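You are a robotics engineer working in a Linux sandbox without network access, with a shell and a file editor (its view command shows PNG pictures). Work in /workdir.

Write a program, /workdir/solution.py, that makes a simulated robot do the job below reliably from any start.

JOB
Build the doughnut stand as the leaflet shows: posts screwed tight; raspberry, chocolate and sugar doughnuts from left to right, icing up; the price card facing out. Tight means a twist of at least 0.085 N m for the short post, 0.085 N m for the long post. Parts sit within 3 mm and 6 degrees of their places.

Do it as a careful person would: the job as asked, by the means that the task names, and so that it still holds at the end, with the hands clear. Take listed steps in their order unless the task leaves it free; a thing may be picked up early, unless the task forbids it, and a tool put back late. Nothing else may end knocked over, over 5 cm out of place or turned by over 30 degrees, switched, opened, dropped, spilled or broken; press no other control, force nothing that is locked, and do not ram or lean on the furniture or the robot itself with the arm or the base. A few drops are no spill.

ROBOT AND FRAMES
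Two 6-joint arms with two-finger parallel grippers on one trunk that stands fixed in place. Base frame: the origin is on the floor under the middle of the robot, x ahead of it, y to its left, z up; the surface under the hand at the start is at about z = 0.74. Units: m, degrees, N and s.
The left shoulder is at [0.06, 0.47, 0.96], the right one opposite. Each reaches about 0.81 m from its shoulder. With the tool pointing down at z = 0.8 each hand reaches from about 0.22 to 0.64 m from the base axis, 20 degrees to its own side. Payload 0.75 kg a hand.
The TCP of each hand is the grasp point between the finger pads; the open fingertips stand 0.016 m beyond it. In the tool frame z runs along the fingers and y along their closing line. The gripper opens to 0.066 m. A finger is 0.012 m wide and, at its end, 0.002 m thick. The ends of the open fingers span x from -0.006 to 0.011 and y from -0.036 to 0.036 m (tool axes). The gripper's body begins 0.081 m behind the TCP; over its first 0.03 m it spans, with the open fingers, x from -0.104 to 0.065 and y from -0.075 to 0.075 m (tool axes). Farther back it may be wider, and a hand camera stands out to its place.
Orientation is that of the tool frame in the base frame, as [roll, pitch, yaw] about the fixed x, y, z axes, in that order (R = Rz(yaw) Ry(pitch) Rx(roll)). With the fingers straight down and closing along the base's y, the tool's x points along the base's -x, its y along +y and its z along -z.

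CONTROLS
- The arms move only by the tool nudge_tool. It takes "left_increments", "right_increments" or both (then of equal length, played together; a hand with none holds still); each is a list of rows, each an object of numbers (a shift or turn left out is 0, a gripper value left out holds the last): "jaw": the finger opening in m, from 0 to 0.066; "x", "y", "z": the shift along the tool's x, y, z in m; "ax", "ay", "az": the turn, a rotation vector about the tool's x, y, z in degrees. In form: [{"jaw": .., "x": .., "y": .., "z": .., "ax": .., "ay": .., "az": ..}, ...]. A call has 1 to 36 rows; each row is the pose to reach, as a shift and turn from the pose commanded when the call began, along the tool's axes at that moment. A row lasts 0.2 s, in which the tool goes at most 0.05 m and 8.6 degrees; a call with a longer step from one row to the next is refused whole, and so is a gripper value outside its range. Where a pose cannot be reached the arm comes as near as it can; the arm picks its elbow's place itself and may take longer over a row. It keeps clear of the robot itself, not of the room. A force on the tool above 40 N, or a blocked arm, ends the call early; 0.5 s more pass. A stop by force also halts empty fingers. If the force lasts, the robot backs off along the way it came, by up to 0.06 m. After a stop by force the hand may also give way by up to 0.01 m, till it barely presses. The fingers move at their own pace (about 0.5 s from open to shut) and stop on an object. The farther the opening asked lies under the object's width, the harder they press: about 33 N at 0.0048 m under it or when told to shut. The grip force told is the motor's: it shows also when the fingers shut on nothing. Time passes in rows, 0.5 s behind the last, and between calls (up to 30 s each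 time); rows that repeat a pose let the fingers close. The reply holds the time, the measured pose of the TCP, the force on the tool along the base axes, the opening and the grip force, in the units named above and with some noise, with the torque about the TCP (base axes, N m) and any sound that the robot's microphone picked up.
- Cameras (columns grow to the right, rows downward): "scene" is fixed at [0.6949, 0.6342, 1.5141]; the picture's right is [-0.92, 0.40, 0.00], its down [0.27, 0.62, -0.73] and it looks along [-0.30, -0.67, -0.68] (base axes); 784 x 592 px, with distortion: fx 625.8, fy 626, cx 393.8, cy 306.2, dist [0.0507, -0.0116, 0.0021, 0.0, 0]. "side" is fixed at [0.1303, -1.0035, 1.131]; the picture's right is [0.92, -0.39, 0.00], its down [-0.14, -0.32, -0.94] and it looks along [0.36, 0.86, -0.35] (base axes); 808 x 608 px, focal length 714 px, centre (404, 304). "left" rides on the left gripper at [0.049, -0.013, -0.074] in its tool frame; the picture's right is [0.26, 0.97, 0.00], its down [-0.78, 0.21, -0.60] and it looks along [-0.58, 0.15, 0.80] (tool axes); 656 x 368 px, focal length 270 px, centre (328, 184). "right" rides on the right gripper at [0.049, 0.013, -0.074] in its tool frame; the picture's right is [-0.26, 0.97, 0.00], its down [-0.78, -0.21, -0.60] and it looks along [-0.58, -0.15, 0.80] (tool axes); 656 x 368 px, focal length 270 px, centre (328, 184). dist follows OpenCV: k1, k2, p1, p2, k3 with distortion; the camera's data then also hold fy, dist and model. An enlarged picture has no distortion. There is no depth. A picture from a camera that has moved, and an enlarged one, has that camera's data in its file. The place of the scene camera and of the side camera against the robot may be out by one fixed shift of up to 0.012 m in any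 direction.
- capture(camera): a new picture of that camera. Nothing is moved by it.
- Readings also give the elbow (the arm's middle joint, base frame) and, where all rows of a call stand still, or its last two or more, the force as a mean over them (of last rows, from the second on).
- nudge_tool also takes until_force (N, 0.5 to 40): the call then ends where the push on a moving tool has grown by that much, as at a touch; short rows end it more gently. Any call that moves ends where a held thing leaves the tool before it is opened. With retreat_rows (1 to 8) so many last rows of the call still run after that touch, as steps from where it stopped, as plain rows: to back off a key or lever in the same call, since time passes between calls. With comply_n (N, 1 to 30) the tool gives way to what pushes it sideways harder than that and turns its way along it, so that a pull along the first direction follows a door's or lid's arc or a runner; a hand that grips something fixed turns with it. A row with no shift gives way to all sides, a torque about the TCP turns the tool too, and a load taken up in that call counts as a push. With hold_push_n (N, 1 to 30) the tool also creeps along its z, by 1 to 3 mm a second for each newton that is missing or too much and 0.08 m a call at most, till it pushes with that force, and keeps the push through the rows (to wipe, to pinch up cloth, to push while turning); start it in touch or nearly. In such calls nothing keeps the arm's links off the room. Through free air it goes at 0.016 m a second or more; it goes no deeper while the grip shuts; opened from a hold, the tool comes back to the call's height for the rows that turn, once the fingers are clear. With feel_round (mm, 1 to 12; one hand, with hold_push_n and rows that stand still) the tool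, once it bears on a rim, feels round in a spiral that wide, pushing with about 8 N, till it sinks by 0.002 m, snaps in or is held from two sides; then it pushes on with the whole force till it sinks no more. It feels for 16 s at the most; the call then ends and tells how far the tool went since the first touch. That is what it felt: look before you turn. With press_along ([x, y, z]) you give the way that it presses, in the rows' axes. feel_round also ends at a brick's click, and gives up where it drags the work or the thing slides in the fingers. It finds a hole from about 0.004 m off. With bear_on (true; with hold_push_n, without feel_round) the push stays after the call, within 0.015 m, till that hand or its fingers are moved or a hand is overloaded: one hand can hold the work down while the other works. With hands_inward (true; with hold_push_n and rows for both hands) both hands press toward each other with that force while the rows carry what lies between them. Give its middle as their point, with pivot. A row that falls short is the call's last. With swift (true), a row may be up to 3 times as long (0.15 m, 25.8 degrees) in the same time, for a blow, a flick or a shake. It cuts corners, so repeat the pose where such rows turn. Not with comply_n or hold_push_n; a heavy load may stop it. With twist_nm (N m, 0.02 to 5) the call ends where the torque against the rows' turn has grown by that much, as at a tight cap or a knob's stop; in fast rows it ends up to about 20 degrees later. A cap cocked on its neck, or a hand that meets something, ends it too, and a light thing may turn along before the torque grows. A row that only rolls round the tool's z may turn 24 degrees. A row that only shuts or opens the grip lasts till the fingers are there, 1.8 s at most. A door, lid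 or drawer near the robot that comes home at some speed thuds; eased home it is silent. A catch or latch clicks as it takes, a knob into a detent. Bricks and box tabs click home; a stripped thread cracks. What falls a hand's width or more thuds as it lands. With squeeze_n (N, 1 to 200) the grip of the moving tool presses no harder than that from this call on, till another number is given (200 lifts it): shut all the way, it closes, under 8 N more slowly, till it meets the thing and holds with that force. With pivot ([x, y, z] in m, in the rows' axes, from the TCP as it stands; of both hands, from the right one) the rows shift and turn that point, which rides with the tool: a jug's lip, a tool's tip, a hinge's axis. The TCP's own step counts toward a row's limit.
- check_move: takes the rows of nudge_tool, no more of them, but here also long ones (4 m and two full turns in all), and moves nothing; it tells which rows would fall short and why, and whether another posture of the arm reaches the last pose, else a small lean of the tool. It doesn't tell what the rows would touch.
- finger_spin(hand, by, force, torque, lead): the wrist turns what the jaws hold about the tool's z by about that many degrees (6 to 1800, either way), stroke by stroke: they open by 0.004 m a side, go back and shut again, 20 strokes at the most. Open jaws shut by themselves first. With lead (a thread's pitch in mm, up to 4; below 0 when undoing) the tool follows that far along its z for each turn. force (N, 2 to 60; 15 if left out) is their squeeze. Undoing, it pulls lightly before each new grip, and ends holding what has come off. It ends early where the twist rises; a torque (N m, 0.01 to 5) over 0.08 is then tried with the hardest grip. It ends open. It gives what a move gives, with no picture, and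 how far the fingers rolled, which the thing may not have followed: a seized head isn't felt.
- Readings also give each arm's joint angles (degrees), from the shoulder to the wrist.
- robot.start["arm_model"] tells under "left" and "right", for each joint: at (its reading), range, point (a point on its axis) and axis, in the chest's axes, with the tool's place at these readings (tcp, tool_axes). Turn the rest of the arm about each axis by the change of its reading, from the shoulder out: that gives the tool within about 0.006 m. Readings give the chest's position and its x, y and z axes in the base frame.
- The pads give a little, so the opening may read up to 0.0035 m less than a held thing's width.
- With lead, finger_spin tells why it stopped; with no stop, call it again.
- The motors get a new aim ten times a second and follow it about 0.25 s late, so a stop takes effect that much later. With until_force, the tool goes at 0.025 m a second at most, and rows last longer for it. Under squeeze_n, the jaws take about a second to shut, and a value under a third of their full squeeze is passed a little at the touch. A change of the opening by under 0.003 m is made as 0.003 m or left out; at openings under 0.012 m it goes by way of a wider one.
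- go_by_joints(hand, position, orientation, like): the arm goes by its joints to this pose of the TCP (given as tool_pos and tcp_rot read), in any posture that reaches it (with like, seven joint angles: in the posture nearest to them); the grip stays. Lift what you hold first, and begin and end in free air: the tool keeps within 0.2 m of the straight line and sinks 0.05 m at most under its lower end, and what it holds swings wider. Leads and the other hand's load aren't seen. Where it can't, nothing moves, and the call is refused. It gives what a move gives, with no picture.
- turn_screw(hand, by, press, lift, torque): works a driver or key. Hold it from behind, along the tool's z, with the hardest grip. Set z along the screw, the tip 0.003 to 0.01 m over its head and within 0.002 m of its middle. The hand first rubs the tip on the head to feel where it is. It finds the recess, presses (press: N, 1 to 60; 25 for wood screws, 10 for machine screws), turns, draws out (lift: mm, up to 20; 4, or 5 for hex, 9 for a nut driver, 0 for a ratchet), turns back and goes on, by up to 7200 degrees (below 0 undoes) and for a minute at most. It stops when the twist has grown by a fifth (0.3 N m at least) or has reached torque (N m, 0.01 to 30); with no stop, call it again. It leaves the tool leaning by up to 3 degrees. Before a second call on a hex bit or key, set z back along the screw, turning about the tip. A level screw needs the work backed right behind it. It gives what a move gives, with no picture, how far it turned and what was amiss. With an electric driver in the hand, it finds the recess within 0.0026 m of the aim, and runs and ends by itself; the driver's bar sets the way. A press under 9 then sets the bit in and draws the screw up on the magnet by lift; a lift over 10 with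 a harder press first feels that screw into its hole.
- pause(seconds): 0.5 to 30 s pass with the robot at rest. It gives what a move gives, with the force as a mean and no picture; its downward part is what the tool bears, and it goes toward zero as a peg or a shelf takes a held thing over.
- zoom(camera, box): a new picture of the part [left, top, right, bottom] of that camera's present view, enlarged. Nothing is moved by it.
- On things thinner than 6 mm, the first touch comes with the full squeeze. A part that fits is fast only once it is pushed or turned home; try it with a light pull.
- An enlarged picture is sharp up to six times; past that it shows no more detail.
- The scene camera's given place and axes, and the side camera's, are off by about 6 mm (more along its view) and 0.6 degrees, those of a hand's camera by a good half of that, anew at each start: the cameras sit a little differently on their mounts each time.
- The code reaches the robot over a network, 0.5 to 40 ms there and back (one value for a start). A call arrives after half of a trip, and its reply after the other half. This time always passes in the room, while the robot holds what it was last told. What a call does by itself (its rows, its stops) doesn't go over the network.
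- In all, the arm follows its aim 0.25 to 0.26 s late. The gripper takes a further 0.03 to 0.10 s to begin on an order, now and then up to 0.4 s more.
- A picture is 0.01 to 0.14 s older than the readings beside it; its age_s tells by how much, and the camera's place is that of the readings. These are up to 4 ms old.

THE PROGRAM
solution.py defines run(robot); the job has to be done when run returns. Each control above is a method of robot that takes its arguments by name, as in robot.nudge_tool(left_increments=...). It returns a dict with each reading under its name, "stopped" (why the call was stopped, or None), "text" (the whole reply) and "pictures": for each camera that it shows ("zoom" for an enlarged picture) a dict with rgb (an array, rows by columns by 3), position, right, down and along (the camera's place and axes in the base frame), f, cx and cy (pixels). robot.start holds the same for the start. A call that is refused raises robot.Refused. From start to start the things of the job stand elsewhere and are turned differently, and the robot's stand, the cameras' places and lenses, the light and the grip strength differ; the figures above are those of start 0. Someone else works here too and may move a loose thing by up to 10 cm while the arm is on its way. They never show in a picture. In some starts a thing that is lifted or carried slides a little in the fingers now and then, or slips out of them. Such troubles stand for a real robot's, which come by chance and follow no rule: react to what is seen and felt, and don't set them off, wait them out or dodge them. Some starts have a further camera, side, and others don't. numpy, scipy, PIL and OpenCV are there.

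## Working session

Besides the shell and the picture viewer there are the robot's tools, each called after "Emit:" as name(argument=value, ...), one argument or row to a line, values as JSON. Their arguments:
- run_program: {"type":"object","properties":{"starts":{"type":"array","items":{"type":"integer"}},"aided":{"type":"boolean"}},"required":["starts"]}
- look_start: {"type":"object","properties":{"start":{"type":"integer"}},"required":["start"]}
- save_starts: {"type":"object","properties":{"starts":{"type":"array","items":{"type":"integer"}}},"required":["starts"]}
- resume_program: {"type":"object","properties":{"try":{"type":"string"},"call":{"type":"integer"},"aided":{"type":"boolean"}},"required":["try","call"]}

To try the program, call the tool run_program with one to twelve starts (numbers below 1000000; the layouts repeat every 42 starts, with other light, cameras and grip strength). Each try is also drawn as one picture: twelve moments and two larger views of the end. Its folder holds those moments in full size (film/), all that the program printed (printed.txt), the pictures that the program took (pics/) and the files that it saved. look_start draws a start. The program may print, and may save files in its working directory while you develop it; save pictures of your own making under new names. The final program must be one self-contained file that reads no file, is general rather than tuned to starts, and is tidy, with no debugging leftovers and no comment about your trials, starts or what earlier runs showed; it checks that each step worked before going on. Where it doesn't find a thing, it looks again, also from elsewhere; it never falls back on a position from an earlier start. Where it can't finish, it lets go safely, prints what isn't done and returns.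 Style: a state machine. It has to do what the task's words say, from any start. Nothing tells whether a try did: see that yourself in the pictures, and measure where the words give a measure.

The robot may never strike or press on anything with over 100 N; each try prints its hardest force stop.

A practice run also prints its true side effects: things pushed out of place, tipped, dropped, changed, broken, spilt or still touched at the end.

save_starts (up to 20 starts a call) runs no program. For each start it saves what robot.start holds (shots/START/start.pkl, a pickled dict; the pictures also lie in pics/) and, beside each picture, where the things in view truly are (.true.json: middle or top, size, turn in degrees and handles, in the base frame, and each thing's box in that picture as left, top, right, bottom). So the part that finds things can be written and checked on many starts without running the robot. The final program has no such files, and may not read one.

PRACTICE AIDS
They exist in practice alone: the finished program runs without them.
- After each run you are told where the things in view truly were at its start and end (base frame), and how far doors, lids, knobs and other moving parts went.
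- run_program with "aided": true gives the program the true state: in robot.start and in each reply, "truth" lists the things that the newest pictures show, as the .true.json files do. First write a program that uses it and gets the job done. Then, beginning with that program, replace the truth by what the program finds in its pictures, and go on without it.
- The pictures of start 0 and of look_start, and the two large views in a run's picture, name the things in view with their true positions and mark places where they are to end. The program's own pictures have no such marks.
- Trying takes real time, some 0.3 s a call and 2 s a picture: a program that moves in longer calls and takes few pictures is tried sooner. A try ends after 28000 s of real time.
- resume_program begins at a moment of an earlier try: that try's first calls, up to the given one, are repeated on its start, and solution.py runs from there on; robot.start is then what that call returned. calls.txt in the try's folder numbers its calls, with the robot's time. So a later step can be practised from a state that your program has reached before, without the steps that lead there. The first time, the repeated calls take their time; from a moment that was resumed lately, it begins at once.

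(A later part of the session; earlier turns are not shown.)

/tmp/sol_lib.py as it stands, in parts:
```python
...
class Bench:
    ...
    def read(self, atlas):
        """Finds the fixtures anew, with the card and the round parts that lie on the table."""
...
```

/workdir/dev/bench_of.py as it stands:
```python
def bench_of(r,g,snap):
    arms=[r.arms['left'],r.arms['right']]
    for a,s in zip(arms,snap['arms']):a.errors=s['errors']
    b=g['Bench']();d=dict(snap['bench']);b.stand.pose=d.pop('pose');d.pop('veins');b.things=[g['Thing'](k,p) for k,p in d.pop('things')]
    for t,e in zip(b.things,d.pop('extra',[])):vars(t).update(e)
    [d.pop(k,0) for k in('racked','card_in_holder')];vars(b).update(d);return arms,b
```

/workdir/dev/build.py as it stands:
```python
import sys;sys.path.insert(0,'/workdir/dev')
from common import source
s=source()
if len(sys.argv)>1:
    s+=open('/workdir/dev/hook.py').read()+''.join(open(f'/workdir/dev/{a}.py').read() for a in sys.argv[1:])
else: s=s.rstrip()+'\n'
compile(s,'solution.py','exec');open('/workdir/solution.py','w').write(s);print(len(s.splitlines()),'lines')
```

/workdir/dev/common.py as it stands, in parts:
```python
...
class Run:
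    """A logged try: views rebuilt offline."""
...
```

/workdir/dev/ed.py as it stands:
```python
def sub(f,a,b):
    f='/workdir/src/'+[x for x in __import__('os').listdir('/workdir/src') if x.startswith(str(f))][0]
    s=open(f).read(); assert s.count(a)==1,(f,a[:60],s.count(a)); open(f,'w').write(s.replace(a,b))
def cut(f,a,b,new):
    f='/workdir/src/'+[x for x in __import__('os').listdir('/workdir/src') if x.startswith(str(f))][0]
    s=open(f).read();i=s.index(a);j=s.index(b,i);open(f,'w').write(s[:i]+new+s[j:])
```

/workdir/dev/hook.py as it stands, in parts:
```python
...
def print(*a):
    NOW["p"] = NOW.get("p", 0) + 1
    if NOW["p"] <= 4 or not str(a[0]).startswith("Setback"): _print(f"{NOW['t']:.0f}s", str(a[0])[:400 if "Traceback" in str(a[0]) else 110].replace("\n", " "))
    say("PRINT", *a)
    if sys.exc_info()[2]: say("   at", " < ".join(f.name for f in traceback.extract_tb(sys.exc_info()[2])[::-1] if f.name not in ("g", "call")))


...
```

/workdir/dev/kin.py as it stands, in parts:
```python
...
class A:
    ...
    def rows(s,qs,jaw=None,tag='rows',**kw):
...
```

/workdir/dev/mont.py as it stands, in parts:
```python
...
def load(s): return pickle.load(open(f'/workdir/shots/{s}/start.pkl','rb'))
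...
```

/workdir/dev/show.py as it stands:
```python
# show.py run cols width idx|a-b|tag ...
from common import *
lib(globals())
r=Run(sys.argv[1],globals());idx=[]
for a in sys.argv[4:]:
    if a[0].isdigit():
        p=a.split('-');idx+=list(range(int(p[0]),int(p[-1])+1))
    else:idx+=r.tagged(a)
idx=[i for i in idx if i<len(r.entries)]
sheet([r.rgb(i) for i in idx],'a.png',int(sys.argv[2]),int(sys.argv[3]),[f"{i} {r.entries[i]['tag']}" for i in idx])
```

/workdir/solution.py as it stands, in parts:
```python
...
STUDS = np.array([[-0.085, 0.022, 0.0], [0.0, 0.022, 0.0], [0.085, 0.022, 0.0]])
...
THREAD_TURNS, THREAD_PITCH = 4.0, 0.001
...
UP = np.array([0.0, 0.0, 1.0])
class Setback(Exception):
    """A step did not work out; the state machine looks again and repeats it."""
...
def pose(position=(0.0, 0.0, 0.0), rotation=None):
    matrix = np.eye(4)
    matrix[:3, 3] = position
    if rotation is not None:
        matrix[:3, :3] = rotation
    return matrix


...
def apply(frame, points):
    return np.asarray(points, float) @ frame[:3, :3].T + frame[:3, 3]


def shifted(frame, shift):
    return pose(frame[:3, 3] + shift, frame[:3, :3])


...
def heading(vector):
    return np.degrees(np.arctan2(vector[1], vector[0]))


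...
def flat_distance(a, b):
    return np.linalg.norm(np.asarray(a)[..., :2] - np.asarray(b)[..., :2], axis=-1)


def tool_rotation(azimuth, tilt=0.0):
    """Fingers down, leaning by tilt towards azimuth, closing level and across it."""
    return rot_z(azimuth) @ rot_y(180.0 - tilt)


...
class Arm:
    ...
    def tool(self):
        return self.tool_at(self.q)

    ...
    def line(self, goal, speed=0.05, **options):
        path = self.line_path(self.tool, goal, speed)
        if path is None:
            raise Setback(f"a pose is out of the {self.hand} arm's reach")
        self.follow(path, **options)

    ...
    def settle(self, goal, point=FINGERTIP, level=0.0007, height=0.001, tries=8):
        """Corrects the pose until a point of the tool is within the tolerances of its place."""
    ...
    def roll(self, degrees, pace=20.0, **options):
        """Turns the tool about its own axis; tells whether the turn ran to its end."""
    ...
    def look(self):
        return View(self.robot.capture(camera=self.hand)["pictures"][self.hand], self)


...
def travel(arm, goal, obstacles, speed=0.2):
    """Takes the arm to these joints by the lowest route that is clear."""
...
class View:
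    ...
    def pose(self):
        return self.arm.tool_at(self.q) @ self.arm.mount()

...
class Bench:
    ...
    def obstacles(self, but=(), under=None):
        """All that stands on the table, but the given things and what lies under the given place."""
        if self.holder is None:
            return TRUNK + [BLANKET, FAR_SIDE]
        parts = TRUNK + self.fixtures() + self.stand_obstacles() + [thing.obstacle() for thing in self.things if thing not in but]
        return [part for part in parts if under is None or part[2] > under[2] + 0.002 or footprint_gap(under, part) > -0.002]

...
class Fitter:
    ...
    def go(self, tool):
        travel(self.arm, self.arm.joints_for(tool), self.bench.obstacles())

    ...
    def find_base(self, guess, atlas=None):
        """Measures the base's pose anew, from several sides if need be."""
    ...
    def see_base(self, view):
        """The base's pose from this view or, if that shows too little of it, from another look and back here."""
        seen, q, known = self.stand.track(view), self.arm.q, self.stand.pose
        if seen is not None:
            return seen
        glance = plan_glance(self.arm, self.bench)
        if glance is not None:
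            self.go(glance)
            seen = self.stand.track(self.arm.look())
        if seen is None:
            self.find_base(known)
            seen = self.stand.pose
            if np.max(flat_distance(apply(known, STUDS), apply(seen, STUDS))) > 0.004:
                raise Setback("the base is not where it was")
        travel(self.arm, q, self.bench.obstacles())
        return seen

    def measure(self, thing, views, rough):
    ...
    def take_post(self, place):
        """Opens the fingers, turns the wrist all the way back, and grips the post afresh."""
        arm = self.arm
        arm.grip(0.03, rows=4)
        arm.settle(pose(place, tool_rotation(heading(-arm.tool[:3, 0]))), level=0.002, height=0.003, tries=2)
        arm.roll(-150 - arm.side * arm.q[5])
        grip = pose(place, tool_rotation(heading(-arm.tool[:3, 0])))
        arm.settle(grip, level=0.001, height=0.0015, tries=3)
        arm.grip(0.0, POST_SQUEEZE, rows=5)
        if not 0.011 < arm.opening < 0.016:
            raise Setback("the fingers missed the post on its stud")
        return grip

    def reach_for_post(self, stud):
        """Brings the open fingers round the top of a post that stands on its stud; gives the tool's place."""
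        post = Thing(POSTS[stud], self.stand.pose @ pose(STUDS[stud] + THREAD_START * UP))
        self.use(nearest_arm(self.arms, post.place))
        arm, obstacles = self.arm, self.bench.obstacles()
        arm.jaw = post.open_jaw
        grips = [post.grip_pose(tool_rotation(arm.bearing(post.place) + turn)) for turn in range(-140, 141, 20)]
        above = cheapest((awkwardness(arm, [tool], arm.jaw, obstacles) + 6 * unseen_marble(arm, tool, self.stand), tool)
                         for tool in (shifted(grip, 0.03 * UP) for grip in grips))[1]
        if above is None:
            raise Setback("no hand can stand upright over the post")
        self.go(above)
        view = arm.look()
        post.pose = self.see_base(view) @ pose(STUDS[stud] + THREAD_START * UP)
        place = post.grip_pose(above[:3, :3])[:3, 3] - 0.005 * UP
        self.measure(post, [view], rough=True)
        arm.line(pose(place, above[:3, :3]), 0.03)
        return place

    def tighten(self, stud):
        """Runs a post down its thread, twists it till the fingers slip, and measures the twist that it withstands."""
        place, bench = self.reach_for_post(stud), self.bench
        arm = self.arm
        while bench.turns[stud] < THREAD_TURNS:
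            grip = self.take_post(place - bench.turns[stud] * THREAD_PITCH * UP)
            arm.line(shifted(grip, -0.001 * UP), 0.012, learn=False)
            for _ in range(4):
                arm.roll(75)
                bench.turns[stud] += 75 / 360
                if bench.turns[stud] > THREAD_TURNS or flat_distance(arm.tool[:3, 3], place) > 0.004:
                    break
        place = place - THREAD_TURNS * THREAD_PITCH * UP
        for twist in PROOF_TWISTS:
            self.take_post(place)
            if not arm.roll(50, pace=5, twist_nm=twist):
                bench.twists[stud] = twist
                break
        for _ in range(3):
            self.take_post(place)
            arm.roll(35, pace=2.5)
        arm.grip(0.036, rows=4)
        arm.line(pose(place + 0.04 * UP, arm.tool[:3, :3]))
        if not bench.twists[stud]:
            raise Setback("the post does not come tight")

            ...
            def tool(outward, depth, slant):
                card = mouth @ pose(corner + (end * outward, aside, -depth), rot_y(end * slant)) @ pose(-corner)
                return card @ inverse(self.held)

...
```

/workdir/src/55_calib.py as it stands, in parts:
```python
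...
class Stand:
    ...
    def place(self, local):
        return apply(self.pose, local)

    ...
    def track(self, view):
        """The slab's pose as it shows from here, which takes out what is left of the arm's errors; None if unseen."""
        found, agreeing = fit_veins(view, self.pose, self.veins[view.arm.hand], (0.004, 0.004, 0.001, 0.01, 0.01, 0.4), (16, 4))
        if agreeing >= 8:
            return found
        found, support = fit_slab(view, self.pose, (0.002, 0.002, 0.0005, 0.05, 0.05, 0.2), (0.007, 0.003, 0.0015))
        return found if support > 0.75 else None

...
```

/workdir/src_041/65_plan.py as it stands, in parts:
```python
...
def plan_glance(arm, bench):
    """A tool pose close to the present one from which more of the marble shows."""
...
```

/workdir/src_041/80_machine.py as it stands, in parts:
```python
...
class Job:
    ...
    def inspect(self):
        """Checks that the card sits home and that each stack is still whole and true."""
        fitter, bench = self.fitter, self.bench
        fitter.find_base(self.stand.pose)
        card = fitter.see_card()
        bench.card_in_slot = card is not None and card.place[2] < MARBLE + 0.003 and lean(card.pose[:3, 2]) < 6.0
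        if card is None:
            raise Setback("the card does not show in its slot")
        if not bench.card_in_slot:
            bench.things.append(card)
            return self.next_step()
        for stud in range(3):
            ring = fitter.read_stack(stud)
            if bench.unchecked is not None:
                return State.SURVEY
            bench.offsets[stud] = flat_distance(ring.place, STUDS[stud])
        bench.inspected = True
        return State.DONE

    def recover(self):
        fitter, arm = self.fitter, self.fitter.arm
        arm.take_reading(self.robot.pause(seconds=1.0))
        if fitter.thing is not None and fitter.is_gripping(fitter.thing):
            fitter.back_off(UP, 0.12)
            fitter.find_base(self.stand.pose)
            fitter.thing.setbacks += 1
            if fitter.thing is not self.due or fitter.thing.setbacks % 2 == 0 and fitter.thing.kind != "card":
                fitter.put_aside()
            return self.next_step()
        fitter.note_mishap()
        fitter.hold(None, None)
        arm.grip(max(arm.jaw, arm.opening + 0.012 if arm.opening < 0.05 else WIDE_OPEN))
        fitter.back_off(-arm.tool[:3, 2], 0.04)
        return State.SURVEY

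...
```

```bash
cd /workdir/dev; cat > t77.py <<'E'
from t52 import *
r=Run(sys.argv[1],globals());a,b=int(sys.argv[2]),int(sys.argv[3]);h=sys.argv[4];what=sys.argv[5]
np.set_printoptions(precision=1)
for c in r.calls[a-1:b]:
    p=c['reply'];rows=c['kw'].get(h+'_increments',[{}]);t=[x for x in (c['truth'] or []) if what in x['name']]
    print(c['n'],c['name'][:7],len(rows),'az%.0f jaw%.0f'%(rows[-1].get('az',0),rows[-1].get('jaw',0)*1e3),np.array(p[h+'_tool_pos'])*1e3,'op%.1f'%(p[h+'_opening']*1e3),np.array(p[h+'_force']),p.get('stopped'),p.get('sound'),[(x['centre'],x.get('tilt'),x['yaw']) for x in t])
E
python3 t77.py 041_start63 226 268 left "long" | cut -c1-200; python3 show.py 041_start63 3 520 64-66
```

```text
Traceback (most recent call last):
  File "/workdir/dev/t77.py", line 6, in <module>
    print(c['n'],c['name'][:7],len(rows),'az%.0f jaw%.0f'%(rows[-1].get('az',0),rows[-1].get('jaw',0)*1e3),np.array(p[h+'_tool_pos'])*1e3,'op%.1f'%(p[h+'_opening']*1e3),np.array(p[h+'_force']),p.get('stopped'),p.get('sound'),[(x['centre'],x.get('tilt'),x['yaw']) for x in t])
                                                                                                                    ~^^^^^^^^^^^^^^^
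KeyError: 'left_tool_pos'
```

View /workdir/out/a.png

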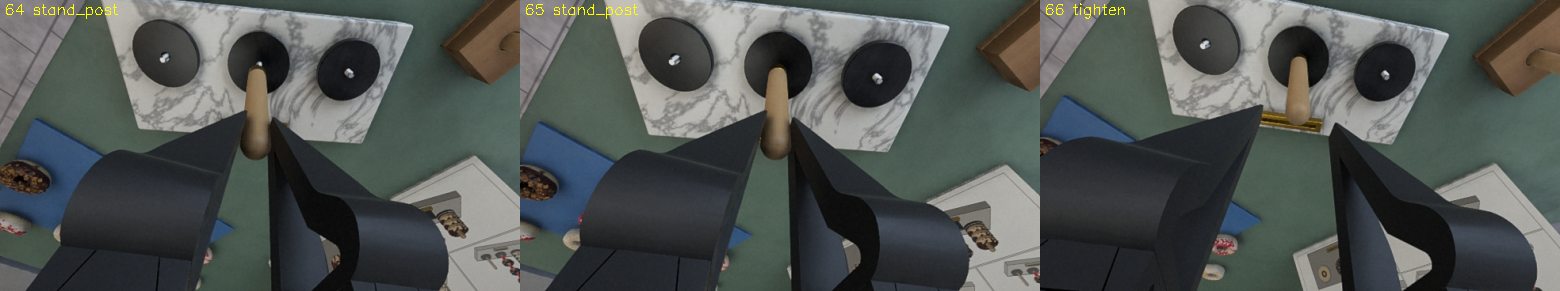

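```bash
cd /workdir/dev; sed -i "s/    p=c\['reply'\];/    p=c['reply']\n    if h+'_tool_pos' not in p:print(c['n'],c['name'],[(x['centre'],x.get('tilt'),x['yaw']) for x in (c['truth'] or []) if what in x['name']]);continue\n    /" t77.py; python3 t77.py 041_start63 226 268 left "long" | cut -c1-200
```

```text
226 capture []
227 nudge_t 3 az-1 jaw0 [371.9  92.5 893.1] op12.6 [ 0.9 -1.4  1.4] None None []
228 nudge_t 3 az1 jaw0 [371.4  93.3 887.4] op12.6 [-1.3  2.7  5.8] None None []
229 nudge_t 1 az-0 jaw0 [372.3  91.5 887.4] op12.6 [-3.4  3.6  0.6] None None []
230 nudge_t 1 az-0 jaw0 [373.   91.  887.3] op12.6 [-1.4  4.2  4.8] None None []
231 nudge_t 2 az-0 jaw0 [373.1  90.9 887.3] op12.6 [-0.8  0.9  6.5] None None []
232 nudge_t 2 az-0 jaw0 [373.6  91.1 887.2] op12.6 [-3.6  3.5  2.4] None None []
233 nudge_t 2 az0 jaw0 [372.6  89.7 886.4] op12.6 [ 2.2 -1.7  0.9] None None []
234 nudge_t 1 az-0 jaw0 [372.7  90.2 886.2] op12.6 [-2.3  3.   2.3] None None []
235 nudge_t 1 az0 jaw0 [372.8  90.1 886.2] op12.6 [-1.8  1.9  1.6] None None []
236 nudge_t 2 az-0 jaw0 [372.1  91.1 883.2] op12.6 [-1.9  0.9  7.1] None None []
237 nudge_t 1 az0 jaw0 [372.   91.2 883.3] op12.6 [-0.5 -0.4  1.5] None None []
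238 nudge_t 2 az-0 jaw0 [372.1  91.  883.2] op12.6 [-1.3 -0.1 11. ] None None []
239 nudge_t 2 az-0 jaw0 [372.2  91.  883.2] op12.6 [-1.4 -0.2 11.8] None None []
240 nudge_t 2 az-0 jaw0 [372.2  91.  885.1] op12.6 [-4.1  3.7 -0.7] None None []
241 nudge_t 2 az0 jaw0 [372.   89.8 885.7] op12.6 [ 5.  -4.5 -0.9] None None []
242 nudge_t 1 az-0 jaw0 [372.2  90.  885.5] op12.6 [ 0.1 -1.3 -0.2] None None []
243 capture []
244 nudge_t 2 az0 jaw0 [372.7  89.9 883.2] op12.6 [-1.1  0.2  5.6] None None []
245 nudge_t 4 az-0 jaw26 [373.   89.8 882.3] op25.5 [-0.6  0.7 -1.7] None None []
246 nudge_t 4 az0 jaw26 [373.2  89.4 919.3] op25.5 [-0.4  0.  -3.2] None None []
247 nudge_t 5 az-5 jaw36 [372.4  90.3 911.9] op35.5 [ 1.  -1.6  2. ] None None []
248 capture []
249 nudge_t 6 az0 jaw36 [372.9  89.7 879.1] op35.5 [1.  0.  2.1] None None []
250 nudge_t 4 az0 jaw30 [372.2  90.5 878.4] op29.6 [-0.4  1.  -1.3] None None []
251 nudge_t 8 az-152 jaw30 [373.1  89.2 879.3] op29.6 [-0.4 -0.1 -0.4] None None []
252 nudge_t 1 az0 jaw30 [372.3  90.1 879.4] op29.6 [ 4.3 -5.1 -0.7] None None []
253 nudge_t 1 az0 jaw30 [372.4  90.7 880.2] op29.6 [ 1.6 -1.7  0.6] None None []
254 nudge_t 1 az-0 jaw30 [371.4  91.9 876.4] op29.6 [-1.2  0.1  1.7] None None []
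255 nudge_t 5 az0 jaw0 [371.   92.1 875.6] op12.6 [-0.8 -0.7  0. ] None None []
256 nudge_t 1 az-0 jaw0 [371.7  91.7 876.5] op12.6 [-0.7  1.  -1.4] None None []
257 nudge_t 4 az75 jaw0 [372.9  90.5 879.9] op12.6 [ 0.  0. -2.] None None []
258 nudge_t 4 az75 jaw0 [373.5  90.8 880.5] op12.6 [ 0.8 -1.5 -1.2] None None []
259 nudge_t 4 az75 jaw0 [374.7  90.5 881.5] op12.6 [-0.6 -0.3 -1.4] None None []
260 nudge_t 4 az75 jaw0 [374.9  90.3 882.3] op12.6 [ 0.8 -1.  -1. ] None None []
261 nudge_t 4 az-1 jaw30 [374.6  90.7 882.5] op29.6 [-0.1  0.5 -0.6] None None []
262 nudge_t 1 az1 jaw30 [373.9  91.8 877.8] op29.6 [1.  0.  2.4] None None []
263 nudge_t 15 az-300 jaw30 [371.4  92.  875. ] op29.6 [-0.2  0.4  0.4] None None []
264 nudge_t 1 az-0 jaw30 [372.4  91.2 879. ] op29.6 [ 0.6  0.  -2.2] None None []
265 nudge_t 1 az-0 jaw30 [372.5  90.5 877.3] op29.6 [-0.1 -0.4  1. ] None None []
266 nudge_t 5 az0 jaw0 [371.9  91.2 877.3] op0.0 [-2.1  2.9 -0.7] None None []
267 pause 1 az0 jaw0 [372.1  90.9 877.6] op0.0 [-2.3  1.1 -1.3] None None []
268 nudge_t 3 az0 jaw12 [371.8  91.1 878.4] op11.8 [-0.6  1.8 -0.4] None None []
```

```bash
cd /workdir/dev; cat > t78.py <<'E'
import pickle,glob,numpy as np,re
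np.set_printoptions(precision=1,suppress=True,linewidth=200)
R=[]
for d in sorted(glob.glob('/workdir/runs/03[6-9]*')+glob.glob('/workdir/runs/041*')):
    try:L=pickle.load(open(d+'/log.pkl','rb'))
    except:continue
    calls=[e for e in L if e['kind']=='call'];T=open(d+'/trace.txt').read()
    for m in re.finditer(r'c(\d+) v\d+ tighten',T):
        n=int(m.group(1))
        for k in range(n,min(n+25,len(calls))):
            kw=calls[k]['kw'];h='left' if 'left_increments' in kw else 'right'
            if kw.get(h+'_increments') and abs(kw[h+'_increments'][-1]['az']-75)<.1:
                P=np.array([c['reply'][h+'_tool_pos'] for c in calls[k-2:k+4]])*1e3;D=P[1:]-P[0]
                R.append((d[-12:],n,D[:,2],np.linalg.norm(D[:,:2],axis=1)));break
R.sort(key=lambda r:-r[2].max());print(len(R))
for r in R[:14]:print(*r)
print(np.percentile([r[2].max() for r in R],[10,50,90]),np.percentile([r[3].max() for r in R],[10,50,90,100]))
E
python3 t78.py
```

```text
75
/041_start63 246 [0.9 4.3 4.9 5.9 6.7] [0.8 2.5 2.8 4.  4.3]
/037_start12 406 [0.8 2.  3.6 3.6 3.7] [0.8 1.6 2.7 3.  3. ]
/037_start19 411 [0.9 1.5 2.4 2.7 2.7] [0.1 0.7 0.8 0.6 1.6]
/039_start27 705 [ 0.4 -0.2 -0.4 -0.6 -0.9] [0.2 1.4 1.5 1.5 1.1]
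/039_start13 612 [ 0.3 -0.4 -0.4 -0.7 -0.9] [0.1 0.6 1.7 2.1 1.6]
/039_start20 457 [ 0.3  0.  -0.4 -0.6 -0.9] [0.7 0.8 1.7 2.  1.6]
s/039_start5 859 [ 0.3 -0.2 -0.6 -0.7 -0.9] [0.4 0.4 1.  1.3 0.9]
/039_start31 732 [ 0.2  0.1  0.1 -0.3 -0.6] [0.5 1.  1.5 1.7 1.3]
/036_start14 356 [ 0.1  0.  -0.4 -0.6 -0.9] [0.1 0.8 1.8 1.7 1.1]
/036_start24 305 [ 0.1 -0.3 -0.5 -0.7 -0.8] [0.  0.6 0.6 0.4 0.3]
/036_start25 247 [ 0.1 -0.1 -0.3 -0.5 -0.7] [0.7 0.7 0.8 0.8 0.6]
s/037_start1 344 [ 0.1 -0.1 -0.4 -0.5 -0.5] [0.4 0.8 1.5 1.9 1.2]
/038_start30 431 [ 0.1 -0.6 -0.9 -1.1 -1.3] [0.2 0.1 0.3 0.8 0.6]
/038_start31 624 [ 0.1 -0.1 -0.3 -0.5 -0.9] [0.  0.2 0.3 0.2 0.1]
[-0.3  0.   0.2] [0.5 1.3 2.3 4.3]
```

```bash
cd /workdir/dev; cat > e.py <<'E'
from ed import *
sub(70,'''            raise Setback("the fingers missed the post on its stud")
        return grip
''','''            raise Setback("the fingers missed the post on its stud")
        return np.r_[place[:2], arm.tool[2, 3]]
''')
sub(70,'''        """Opens the fingers, turns the wrist all the way back, and grips the post afresh."""''','''        """Opens the fingers, turns the wrist all the way back, and grips the post afresh; gives where it holds it."""''')
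sub(70,'''        grip = pose(place, tool_rotation(heading(-arm.tool[:3, 0])))
        arm.settle(grip, level=0.001, height=0.0015, tries=3)
''','''        arm.settle(pose(place, tool_rotation(heading(-arm.tool[:3, 0]))), level=0.001, height=0.0015, tries=3)
''')
sub(70,'''            grip = self.take_post(place - bench.turns[stud] * THREAD_PITCH * UP)
            arm.line(shifted(grip, -0.001 * UP), 0.012, learn=False)
            for _ in range(4):
                arm.roll(75)
                bench.turns[stud] += 75 / 360
                if bench.turns''','''            gripped = self.take_post(place - bench.turns[stud] * THREAD_PITCH * UP)
            self.bear_on_post(gripped, 0.0015)
            for _ in range(4):
                arm.roll(75)
                if arm.tool[2, 3] < gripped[2] + 0.0008:
                    bench.turns[stud] += 75 / 360
                else:
                    self.bear_on_post(gripped, 0.003)
                if bench.turns''')
sub(70,'''    def reach_for_post(self, stud):''','''    def bear_on_post(self, gripped, depth):
        """Presses the post lightly on to its thread, which otherwise may not bite."""
        self.arm.line(pose(gripped - depth * UP, tool_rotation(heading(-self.arm.tool[:3, 0]))), 0.012, learn=False)

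    def reach_for_post(self, stud):''')
sub(70,'''        self.find_base(known)
        if np.max(flat_distance(apply(known, STUDS), self.stand.place(STUDS))) > 0.004:
            raise Setback("the base is not where it was")
        travel(self.arm, q, self.bench.obstacles())
        return self.stand.pose
''','''        glance = plan_glance(self.arm, self.bench)
        if glance is not None:
            self.go(glance)
            seen = self.stand.track(self.arm.look())
        if seen is None:
            self.find_base(known)
            seen = self.stand.pose
            if np.max(flat_distance(apply(known, STUDS), apply(seen, STUDS))) > 0.004:
                raise Setback("the base is not where it was")
        travel(self.arm, q, self.bench.obstacles())
        return seen
''')
old=open('/workdir/src_041/65_plan.py').read();open('/workdir/src/65_plan.py','w').write(old)
sub(55,'return found if support > 0.75 else None','return found if support > 0.8 else None')
E
python3 e.py; cd ..; diff src_041/65_plan.py src/65_plan.py; python3 dev/build.py none; python3 -m pyflakes solution.py 2>&1 | head; sed -n 44,115p src/55_calib.py
```

```text
2816 lines
python3.13: No module named pyflakes
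    def place(self, local):
        return apply(self.pose, local)

    def locate(self, view, guess):
        """The slab's pose as this view shows it, or None."""
        spread = (0.03, 0.03, 0.001, 0.2, 0.2, 8.0) if view.arm in self.tips else (0.03, 0.03, 0.02, 5.0, 5.0, 8.0)
        for attempt in range(2):
            start = spot_slab(Atlas([view]))[0] if attempt else guess
            if start is None:
                return None
            found, support = fit_slab(view, start, spread, (0.035, 0.015, 0.006, 0.003, 0.002))
            if view.arm in self.tips and support > 0.4 and (fine := self.sharpen(view, found, (8, 3))) is not found:
                return fine
            if support > 0.75 and abs(wrap(heading(found[:, 0]) - heading(guess[:, 0]))) < 30:
                return found
        return None

    def sharpen(self, view, rough, reaches):
        """The slab's pose by its veins, if enough of them show; else the rough one."""
        found, agreeing = fit_veins(view, rough, self.veins[view.arm.hand], (0.01, 0.01, 0.01, 3.0, 3.0, 3.0), reaches)
        return found if agreeing >= 25 else rough

    def track(self, view):
        """The slab's pose as it shows from here, which takes out what is left of the arm's errors; None if unseen."""
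        found, agreeing = fit_veins(view, self.pose, self.veins[view.arm.hand], (0.004, 0.004, 0.001, 0.01, 0.01, 0.4), (16, 4))
        if agreeing >= 8:
            return found
        found, support = fit_slab(view, self.pose, (0.002, 0.002, 0.0005, 0.05, 0.05, 0.2), (0.007, 0.003, 0.0015))
        return found if support > 0.8 else None

    def learn_veins(self, views, slabs):
        """Merges the views into one picture of the veins; returns the slab's pose in each, now placed by that."""
        for _ in range(2):
            images = [vein_image(view, inverse(slab) @ view.pose) for view, slab in zip(views, slabs)]
            weight = sum(weight for _, weight in images)
            veins = sum(image for image, _ in images) / np.maximum(weight, 1)
            self.veins[views[0].arm.hand] = np.where(weight > 0, veins, np.nan).astype(np.float32)
            slabs = [self.sharpen(view, slab, (5,)) for view, slab in zip(views, slabs)]
        return slabs

    def calibrate_on(self, views, guess):
        """Fits the arms and the slab's pose anew, with these views of it that one more hand has taken."""
        seen = [(view, slab) for view in views if (slab := self.locate(view, guess)) is not None]
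        if len(seen) < 0.6 * len(views):
            raise Setback("the base does not show where it was expected")
        views, slabs = zip(*seen)
        self.tips[views[0].arm] = (views[0], fingertip_edges(views))
        self.sightings += [(view.arm, view.q, inverse(slab) @ view.pose) for view, slab in zip(views, self.learn_veins(views, slabs))]
        self.pose = calibrate(list(self.tips), self.sightings, guess, self.tips.values())
```

```bash
cd /workdir/dev; cat > e.py <<'E'
from ed import *
sub(80,'''            fitter.find_base(self.stand.pose)
            fitter.thing.setbacks += 1
''','''            fitter.thing.setbacks += 1
            if fitter.thing.setbacks % 2:
                fitter.find_base(self.stand.pose)
''')
E
python3 e.py; cd ..; python3 dev/build.py none; python3 -c "import solution"
```

```text
2817 lines
```

Emit:
run_program(
  starts=[42,50,102,60,56,64,70,90],
  aided=true,
)

```text
start 42: the program ran to its end; ended at 2948 s after 1727 calls; force stops 0; side effects: none; picture: runs/045_start42/film.png
truly, at the start (base frame, m): marble stand base middle [0.43, -0.06, 0.762], turned -79.0 degrees; price card middle [0.292, 0.256, 0.775], turned -67.0 degrees; slate disc middle [0.318, 0.363, 0.744], turned -24.0 degrees; mini raspberry doughnut middle [0.407, -0.419, 0.756], turned 86.0 degrees; mini raspberry doughnut middle [0.653, -0.346, 0.75], turned 78.0 degrees; mini raspberry doughnut middle [0.283, -0.552, 0.754], turned -113.0 degrees; slate disc middle [0.572, 0.033, 0.744], turned 9.0 degrees; mini chocolate doughnut middle [0.322, -0.436, 0.756], turned 80.0 degrees; mini chocolate doughnut middle [0.497, -0.34, 0.756], turned -6.0 degrees; mini chocolate doughnut middle [0.486, -0.509, 0.756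], turned 61.0 degrees; mini chocolate doughnut middle [0.412, -0.334, 0.756], turned 128.0 degrees; slate disc middle [0.289, 0.062, 0.744], turned -77.0 degrees; mini sugar doughnut middle [0.401, -0.503, 0.756], turned -165.0 degrees; mini sugar doughnut middle [0.57, -0.515, 0.756], turned -98.0 degrees; mini sugar doughnut middle [0.491, -0.424, 0.756], turned -31.0 degrees; short post middle [0.433, 0.268, 0.79], turned -83.0 degrees
truly, at the end (base frame, m): marble stand base middle [0.364, 0.0, 0.762], turned -59.0 degrees; price card middle [0.292, 0.256, 0.775], turned -67.0 degrees; slate disc middle [0.338, 0.085, 0.772], turned -57.0 degrees; mini raspberry doughnut middle [0.338, 0.084, 0.829], turned 97.0 degrees; mini raspberry doughnut middle [0.338, 0.085, 0.787], turned 97.0 degrees; mini raspberry doughnut middle [0.338, 0.083, 0.808], turned 49.0 degrees; slate disc middle [0.426, -0.062, 0.772], turned -1.0 degrees; mini chocolate doughnut middle [0.384, 0.014, 0.85], turned 81.0 degrees; mini chocolate doughnut middle [0.383, 0.014, 0.808], turned 41.0 degrees; mini chocolate doughnut middle [0.383, 0.013, 0.829], turned 125.0 degrees; mini chocolate doughnut middle [0.384, 0.013, 0.787], turned 168.0 degrees; slate disc middle [0.382, 0.011, 0.772], turned -75.0 degrees; mini sugar doughnut middle [0.401, -0.503, 0.756], turned -165.0 degrees; mini sugar doughnut middle [0.57, -0.515, 0.756], turned -98.0 degrees; mini sugar doughnut middle [0.491, -0.424, 0.756], turned -31.0 degrees; short post middle [0.338, 0.084, 0.819], turned -134.0 degrees
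1052s Setback in DOUGHNUTS: a raspberry is not where it was
1346s Setback in DOUGHNUTS: no raspberry is in sight
1900s Setback in DOUGHNUTS: no sugar is in sight
2022s Setback in DOUGHNUTS: no sugar is in sight
2948s Not done: 3 sugar doughnuts are not on their post. Not done: the price card is not in its slot. Not done: the 
calls 1727 t 2948.1 views 514 cpu 178 MB 715

start 50: the program ran to its end; ended at 2151 s after 1400 calls; force stops 0; side effects: none; picture: runs/045_start50/film.png
truly, at the start (base frame, m): marble stand base middle [0.473, -0.047, 0.762], turned 1.0 degrees; price card middle [0.352, 0.331, 0.775], turned -61.0 degrees; slate disc middle [0.362, 0.13, 0.744], turned 28.0 degrees; mini raspberry doughnut middle [0.397, -0.275, 0.756], turned 90.0 degrees; mini raspberry doughnut middle [0.568, -0.275, 0.756], turned 157.0 degrees; mini raspberry doughnut middle [0.388, -0.501, 0.75], turned 55.0 degrees; slate disc middle [0.525, 0.113, 0.744], turned -130.0 degrees; mini chocolate doughnut middle [0.312, -0.275, 0.756], turned -69.0 degrees; mini chocolate doughnut middle [0.481, -0.177, 0.756], turned -174.0 degrees; mini chocolate doughnut middle [0.482, -0.36, 0.756], turned 65.0 degrees; mini chocolate doughnut middle [0.397, -0.19, 0.756], turned 132.0 degrees; slate disc middle [0.264, 0.028, 0.744], turned -37.0 degrees; mini sugar doughnut middle [0.381, -0.381, 0.756], turned -180.0 degrees; mini sugar doughnut middle [0.711, -0.296, 0.75], turned -152.0 degrees; mini sugar doughnut middle [0.482, -0.275, 0.756], turned -27.0 degrees; short post middle [0.581, 0.282, 0.79], turned -67.0 degrees
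truly, at the end (base frame, m): marble stand base middle [0.407, 0.084, 0.762], turned 11.0 degrees; price card middle [0.416, 0.037, 0.791], turned 11.0 degrees; slate disc middle [0.32, 0.09, 0.772], turned 23.0 degrees; mini raspberry doughnut middle [0.321, 0.089, 0.808], turned -157.0 degrees; mini raspberry doughnut middle [0.319, 0.09, 0.787], turned -160.0 degrees; mini raspberry doughnut middle [0.32, 0.09, 0.829], turned -115.0 degrees; slate disc middle [0.403, 0.106, 0.772], turned -170.0 degrees; mini chocolate doughnut middle [0.402, 0.106, 0.808], turned -8.0 degrees; mini chocolate doughnut middle [0.403, 0.104, 0.829], turned -124.0 degrees; mini chocolate doughnut middle [0.403, 0.104, 0.85], turned 144.0 degrees; mini chocolate doughnut middle [0.404, 0.105, 0.787], turned -163.0 degrees; slate disc middle [0.487, 0.123, 0.772], turned -103.0 degrees; mini sugar doughnut middle [0.486, 0.121, 0.808], turned 159.0 degrees; mini sugar doughnut middle [0.488, 0.122, 0.829], turned -20.0 degrees; mini sugar doughnut middle [0.488, 0.122, 0.787], turned -46.0 degrees; short post middle [0.32, 0.089, 0.819], turned -125.0 degrees
227s Setback in PLACE_BASE: a disc is not where it was
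2151s The doughnut stand is built.
calls 1400 t 2150.9 views 244 cpu 121 MB 496

start 102: the program ran to its end; ended at 1622 s after 1083 calls; force stops 0; side effects: none; picture: runs/045_start102/film.png
truly, at the start (base frame, m): marble stand base middle [0.588, 0.048, 0.762], turned 93.0 degrees; price card middle [0.287, 0.319, 0.775], turned -71.0 degrees; slate disc middle [0.356, 0.463, 0.744], turned 131.0 degrees; mini raspberry doughnut middle [0.393, -0.252, 0.756], turned 95.0 degrees; mini raspberry doughnut middle [0.562, -0.238, 0.756], turned 162.0 degrees; mini raspberry doughnut middle [0.313, -0.489, 0.75], turned -76.0 degrees; slate disc middle [0.312, 0.065, 0.744], turned 80.0 degrees; mini chocolate doughnut middle [0.3, -0.231, 0.756], turned 71.0 degrees; mini chocolate doughnut middle [0.47, -0.16, 0.756], turned 3.0 degrees; mini chocolate doughnut middle [0.485, -0.33, 0.756], turned 70.0 degrees; mini chocolate doughnut middle [0.385, -0.167, 0.756], turned 137.0 degrees; slate disc middle [0.435, -0.006, 0.744], turned 148.0 degrees; mini sugar doughnut middle [0.373, -0.35, 0.756], turned 27.0 degrees; mini sugar doughnut middle [0.601, -0.321, 0.756], turned 126.0 degrees; mini sugar doughnut middle [0.477, -0.245, 0.756], turned -22.0 degrees; short post middle [0.541, 0.346, 0.79], turned -127.0 degrees
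truly, at the end (base frame, m): marble stand base middle [0.431, 0.105, 0.762], turned 85.0 degrees; price card middle [0.479, 0.1, 0.791], turned 85.0 degrees; slate disc middle [0.402, 0.022, 0.772], turned 138.0 degrees; mini raspberry doughnut middle [0.403, 0.022, 0.808], turned 111.0 degrees; mini raspberry doughnut middle [0.402, 0.022, 0.787], turned -171.0 degrees; mini raspberry doughnut middle [0.402, 0.021, 0.829], turned 48.0 degrees; slate disc middle [0.41, 0.107, 0.772], turned 77.0 degrees; mini chocolate doughnut middle [0.41, 0.109, 0.808], turned 107.0 degrees; mini chocolate doughnut middle [0.41, 0.106, 0.829], turned 59.0 degrees; mini chocolate doughnut middle [0.409, 0.108, 0.85], turned 128.0 degrees; mini chocolate doughnut middle [0.409, 0.107, 0.787], turned 173.0 degrees; slate disc middle [0.418, 0.191, 0.772], turned 174.0 degrees; mini sugar doughnut middle [0.418, 0.191, 0.808], turned 72.0 degrees; mini sugar doughnut middle [0.416, 0.191, 0.829], turned -163.0 degrees; mini sugar doughnut middle [0.418, 0.192, 0.787], turned 12.0 degrees; short post middle [0.417, 0.191, 0.819], turned -153.0 degrees
1622s The doughnut stand is built.
calls 1083 t 1622.4 views 175 cpu 91 MB 484

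start 60: the program ran to its end; ended at 2166 s after 1399 calls; force stops 0; side effects: none; picture: runs/045_start60/film.png
truly, at the start (base frame, m): marble stand base middle [0.588, 0.048, 0.762], turned 93.0 degrees; price card middle [0.287, 0.319, 0.775], turned -71.0 degrees; slate disc middle [0.356, 0.463, 0.744], turned 131.0 degrees; mini raspberry doughnut middle [0.393, -0.252, 0.756], turned 95.0 degrees; mini raspberry doughnut middle [0.562, -0.238, 0.756], turned 162.0 degrees; mini raspberry doughnut middle [0.313, -0.489, 0.75], turned -76.0 degrees; slate disc middle [0.312, 0.065, 0.744], turned 80.0 degrees; mini chocolate doughnut middle [0.3, -0.231, 0.756], turned 71.0 degrees; mini chocolate doughnut middle [0.47, -0.16, 0.756], turned 3.0 degrees; mini chocolate doughnut middle [0.485, -0.33, 0.756], turned 70.0 degrees; mini chocolate doughnut middle [0.385, -0.167, 0.756], turned 137.0 degrees; slate disc middle [0.435, -0.006, 0.744], turned 148.0 degrees; mini sugar doughnut middle [0.373, -0.35, 0.756], turned 27.0 degrees; mini sugar doughnut middle [0.601, -0.321, 0.756], turned 126.0 degrees; mini sugar doughnut middle [0.477, -0.245, 0.756], turned -22.0 degrees; short post middle [0.541, 0.346, 0.79], turned -127.0 degrees
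truly, at the end (base frame, m): marble stand base middle [0.419, 0.121, 0.762], turned 97.0 degrees; price card middle [0.466, 0.127, 0.791], turned 98.0 degrees; slate disc middle [0.407, 0.035, 0.772], turned 167.0 degrees; mini raspberry doughnut middle [0.408, 0.033, 0.808], turned 102.0 degrees; mini raspberry doughnut middle [0.408, 0.035, 0.787], turned -160.0 degrees; mini raspberry doughnut middle [0.408, 0.033, 0.829], turned 112.0 degrees; slate disc middle [0.387, 0.203, 0.772], turned 49.0 degrees; mini chocolate doughnut middle [0.396, 0.12, 0.808], turned 122.0 degrees; mini chocolate doughnut middle [0.397, 0.12, 0.829], turned 72.0 degrees; mini chocolate doughnut middle [0.396, 0.12, 0.85], turned 137.0 degrees; mini chocolate doughnut middle [0.396, 0.119, 0.787], turned -175.0 degrees; slate disc middle [0.397, 0.119, 0.772], turned -153.0 degrees; mini sugar doughnut middle [0.387, 0.204, 0.808], turned 82.0 degrees; mini sugar doughnut middle [0.386, 0.203, 0.829], turned -160.0 degrees; mini sugar doughnut middle [0.387, 0.204, 0.787], turned 26.0 degrees; short post middle [0.386, 0.203, 0.819], turned -157.0 degrees
293s Setback in PLACE_BASE: the base does not follow the pull
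506s Setback in DISCS: a disc is not where it was
642s Setback in DISCS: the left arm was stopped: stopped in row 5 (left hand): the held thing left the tool; the co
797s Setback in DISCS: the left arm was stopped: stopped in row 7 (left hand): the held thing left the tool; the co
2166s The doughnut stand is built.
calls 1399 t 2166.3 views 284 cpu 113 MB 484

start 56: the program ran to its end; ended at 2697 s after 1669 calls; force stops 0; side effects: none; picture: runs/045_start56/film.png
truly, at the start (base frame, m): marble stand base middle [0.51, 0.041, 0.762], turned -80.0 degrees; price card middle [0.332, 0.249, 0.775], turned -79.0 degrees; slate disc middle [0.692, 0.287, 0.744], turned 6.0 degrees; mini raspberry doughnut middle [0.485, -0.258, 0.756], turned 86.0 degrees; mini raspberry doughnut middle [0.672, -0.257, 0.756], turned 93.0 degrees; mini raspberry doughnut middle [0.446, -0.504, 0.75], turned 103.0 degrees; slate disc middle [0.456, 0.349, 0.744], turned -122.0 degrees; mini chocolate doughnut middle [0.4, -0.251, 0.756], turned -73.0 degrees; mini chocolate doughnut middle [0.576, -0.179, 0.756], turned -6.0 degrees; mini chocolate doughnut middle [0.563, -0.349, 0.756], turned 61.0 degrees; mini chocolate doughnut middle [0.491, -0.173, 0.756], turned 128.0 degrees; slate disc middle [0.646, 0.132, 0.744], turned -99.0 degrees; mini sugar doughnut middle [0.479, -0.342, 0.756], turned -165.0 degrees; mini sugar doughnut middle [0.667, -0.405, 0.755], turned 96.0 degrees; mini sugar doughnut middle [0.57, -0.264, 0.756], turned -31.0 degrees; short post middle [0.598, 0.326, 0.79], turned -93.0 degrees
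truly, at the end (base frame, m): marble stand base middle [0.441, 0.165, 0.762], turned -101.0 degrees; price card middle [0.395, 0.174, 0.791], turned -101.0 degrees; slate disc middle [0.448, 0.077, 0.772], turned 24.0 degrees; mini raspberry doughnut middle [0.479, 0.243, 0.787], turned 115.0 degrees; mini raspberry doughnut middle [0.478, 0.244, 0.829], turned 131.0 degrees; mini raspberry doughnut middle [0.478, 0.246, 0.808], turned -160.0 degrees; slate disc middle [0.478, 0.245, 0.772], turned -84.0 degrees; mini chocolate doughnut middle [0.463, 0.161, 0.808], turned -48.0 degrees; mini chocolate doughnut middle [0.462, 0.16, 0.85], turned 40.0 degrees; mini chocolate doughnut middle [0.462, 0.161, 0.829], turned 120.0 degrees; mini chocolate doughnut middle [0.463, 0.162, 0.787], turned 149.0 degrees; slate disc middle [0.462, 0.161, 0.772], turned -134.0 degrees; mini sugar doughnut middle [0.447, 0.076, 0.829], turned -26.0 degrees; mini sugar doughnut middle [0.447, 0.078, 0.787], turned -66.0 degrees; mini sugar doughnut middle [0.447, 0.078, 0.808], turned 18.0 degrees; short post middle [0.447, 0.077, 0.819], turned -96.0 degrees
1141s Setback in DOUGHNUTS: a raspberry is not where it was
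1990s Setback in DOUGHNUTS: no sugar is in sight
2207s Setback in DOUGHNUTS: no sugar is in sight
2325s Setback in DOUGHNUTS: no sugar is in sight
2697s The doughnut stand is built.
calls 1669 t 2696.7 views 395 cpu 133 MB 581

start 64: the program ran to its end; ended at 1555 s after 1035 calls; force stops 0; side effects: none; picture: runs/045_start64/film.png
truly, at the start (base frame, m): marble stand base middle [0.402, 0.065, 0.762], turned -76.0 degrees; price card middle [0.276, 0.28, 0.775], turned -86.0 degrees; slate disc middle [0.444, 0.265, 0.744], turned -170.0 degrees; mini raspberry doughnut middle [0.418, -0.294, 0.756], turned 103.0 degrees; mini raspberry doughnut middle [0.573, -0.213, 0.756], turned -54.0 degrees; mini raspberry doughnut middle [0.335, -0.418, 0.756], turned 45.0 degrees; slate disc middle [0.306, 0.476, 0.744], turned 38.0 degrees; mini chocolate doughnut middle [0.331, -0.292, 0.756], turned -89.0 degrees; mini chocolate doughnut middle [0.481, -0.192, 0.756], turned 11.0 degrees; mini chocolate doughnut middle [0.52, -0.358, 0.756], turned 78.0 degrees; mini chocolate doughnut middle [0.398, -0.211, 0.756], turned 145.0 degrees; slate disc middle [0.603, 0.136, 0.744], turned -25.0 degrees; mini sugar doughnut middle [0.437, -0.377, 0.756], turned -148.0 degrees; mini sugar doughnut middle [0.648, -0.367, 0.755], turned -102.0 degrees; mini sugar doughnut middle [0.501, -0.275, 0.756], turned -14.0 degrees; short post middle [0.607, 0.303, 0.79], turned -103.0 degrees
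truly, at the end (base frame, m): marble stand base middle [0.364, 0.041, 0.762], turned -83.0 degrees; price card middle [0.316, 0.035, 0.791], turned -83.0 degrees; slate disc middle [0.375, 0.129, 0.772], turned 167.0 degrees; mini raspberry doughnut middle [0.376, 0.127, 0.808], turned 161.0 degrees; mini raspberry doughnut middle [0.376, 0.127, 0.829], turned 47.0 degrees; mini raspberry doughnut middle [0.376, 0.127, 0.787], turned 151.0 degrees; slate disc middle [0.386, 0.043, 0.772], turned 15.0 degrees; mini chocolate doughnut middle [0.387, 0.043, 0.85], turned -116.0 degrees; mini chocolate doughnut middle [0.385, 0.043, 0.808], turned 10.0 degrees; mini chocolate doughnut middle [0.385, 0.043, 0.787], turned 126.0 degrees; mini chocolate doughnut middle [0.384, 0.043, 0.829], turned 164.0 degrees; slate disc middle [0.396, -0.04, 0.772], turned -98.0 degrees; mini sugar doughnut middle [0.394, -0.043, 0.808], turned -66.0 degrees; mini sugar doughnut middle [0.396, -0.04, 0.829], turned -46.0 degrees; mini sugar doughnut middle [0.393, -0.042, 0.787], turned 44.0 degrees; short post middle [0.375, 0.128, 0.819], turned -155.0 degrees
1555s The doughnut stand is built.
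calls 1035 t 1554.9 views 171 cpu 76 MB 490

start 70: the program ran to its end; ended at 1762 s after 1143 calls; force stops 0; side effects: none; picture: runs/045_start70/film.png
truly, at the start (base frame, m): marble stand base middle [0.56, 0.061, 0.762], turned -7.0 degrees; price card middle [0.48, 0.293, 0.775], turned -75.0 degrees; slate disc middle [0.595, 0.517, 0.744], turned -58.0 degrees; mini raspberry doughnut middle [0.446, -0.263, 0.756], turned 96.0 degrees; mini raspberry doughnut middle [0.63, -0.219, 0.756], turned 134.0 degrees; mini raspberry doughnut middle [0.354, -0.397, 0.756], turned -121.0 degrees; slate disc middle [0.48, 0.473, 0.744], turned -96.0 degrees; mini chocolate doughnut middle [0.343, -0.277, 0.756], turned 14.0 degrees; mini chocolate doughnut middle [0.522, -0.17, 0.756], turned 4.0 degrees; mini chocolate doughnut middle [0.539, -0.34, 0.756], turned 71.0 degrees; mini chocolate doughnut middle [0.437, -0.179, 0.756], turned 138.0 degrees; slate disc middle [0.39, 0.203, 0.744], turned 8.0 degrees; mini sugar doughnut middle [0.461, -0.397, 0.755], turned 89.0 degrees; mini sugar doughnut middle [0.716, -0.379, 0.75], turned -144.0 degrees; mini sugar doughnut middle [0.53, -0.255, 0.756], turned -21.0 degrees; short post middle [0.591, 0.309, 0.79], turned -88.0 degrees
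truly, at the end (base frame, m): marble stand base middle [0.432, 0.111, 0.762], turned 4.0 degrees; price card middle [0.436, 0.063, 0.791], turned 4.0 degrees; slate disc middle [0.432, 0.133, 0.772], turned -155.0 degrees; mini raspberry doughnut middle [0.346, 0.127, 0.808], turned 99.0 degrees; mini raspberry doughnut middle [0.347, 0.126, 0.787], turned 172.0 degrees; mini raspberry doughnut middle [0.346, 0.128, 0.829], turned -78.0 degrees; slate disc middle [0.346, 0.127, 0.772], turned -155.0 degrees; mini chocolate doughnut middle [0.432, 0.134, 0.808], turned 58.0 degrees; mini chocolate doughnut middle [0.431, 0.133, 0.829], turned 26.0 degrees; mini chocolate doughnut middle [0.431, 0.134, 0.85], turned 35.0 degrees; mini chocolate doughnut middle [0.431, 0.133, 0.787], turned -179.0 degrees; slate disc middle [0.516, 0.139, 0.772], turned -58.0 degrees; mini sugar doughnut middle [0.517, 0.14, 0.808], turned 38.0 degrees; mini sugar doughnut middle [0.516, 0.14, 0.829], turned 102.0 degrees; mini sugar doughnut middle [0.516, 0.138, 0.787], turned -63.0 degrees; short post middle [0.346, 0.127, 0.819], turned -132.0 degrees
1762s The doughnut stand is built.
calls 1143 t 1761.7 views 196 cpu 88 MB 484

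start 90: the program ran to its end; ended at 1661 s after 1109 calls; force stops 0; side effects: none; picture: runs/045_start90/film.png
truly, at the start (base frame, m): marble stand base middle [0.506, 0.077, 0.762], turned -98.0 degrees; price card middle [0.395, 0.36, 0.775], turned -96.0 degrees; slate disc middle [0.632, 0.323, 0.744], turned 6.0 degrees; mini raspberry doughnut middle [0.427, -0.264, 0.756], turned 91.0 degrees; mini raspberry doughnut middle [0.597, -0.262, 0.756], turned 158.0 degrees; mini raspberry doughnut middle [0.289, -0.398, 0.753], turned 131.0 degrees; slate disc middle [0.416, 0.515, 0.744], turned 32.0 degrees; mini chocolate doughnut middle [0.342, -0.265, 0.756], turned -68.0 degrees; mini chocolate doughnut middle [0.511, -0.178, 0.756], turned -1.0 degrees; mini chocolate doughnut middle [0.513, -0.348, 0.756], turned 66.0 degrees; mini chocolate doughnut middle [0.426, -0.179, 0.756], turned 133.0 degrees; slate disc middle [0.362, 0.151, 0.744], turned -111.0 degrees; mini sugar doughnut middle [0.413, -0.384, 0.756], turned -28.0 degrees; mini sugar doughnut middle [0.628, -0.397, 0.755], turned 34.0 degrees; mini sugar doughnut middle [0.512, -0.263, 0.756], turned -26.0 degrees; short post middle [0.541, 0.379, 0.79], turned -98.0 degrees
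truly, at the end (base frame, m): marble stand base middle [0.455, 0.132, 0.762], turned -123.0 degrees; price card middle [0.415, 0.159, 0.791], turned -122.0 degrees; slate disc middle [0.427, 0.049, 0.772], turned -6.0 degrees; mini raspberry doughnut middle [0.519, 0.192, 0.808], turned 108.0 degrees; mini raspberry doughnut middle [0.519, 0.191, 0.829], turned 179.0 degrees; mini raspberry doughnut middle [0.52, 0.191, 0.787], turned 91.0 degrees; slate disc middle [0.474, 0.12, 0.772], turned -20.0 degrees; mini chocolate doughnut middle [0.473, 0.12, 0.808], turned -60.0 degrees; mini chocolate doughnut middle [0.473, 0.122, 0.829], turned 29.0 degrees; mini chocolate doughnut middle [0.472, 0.121, 0.85], turned 125.0 degrees; mini chocolate doughnut middle [0.473, 0.12, 0.787], turned 137.0 degrees; slate disc middle [0.519, 0.192, 0.772], turned -144.0 degrees; mini sugar doughnut middle [0.428, 0.049, 0.808], turned -122.0 degrees; mini sugar doughnut middle [0.425, 0.048, 0.829], turned 153.0 degrees; mini sugar doughnut middle [0.428, 0.05, 0.787], turned -12.0 degrees; short post middle [0.519, 0.192, 0.819], turned -165.0 degrees
1661s The doughnut stand is built.
calls 1109 t 1660.9 views 182 cpu 74 MB 496
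```

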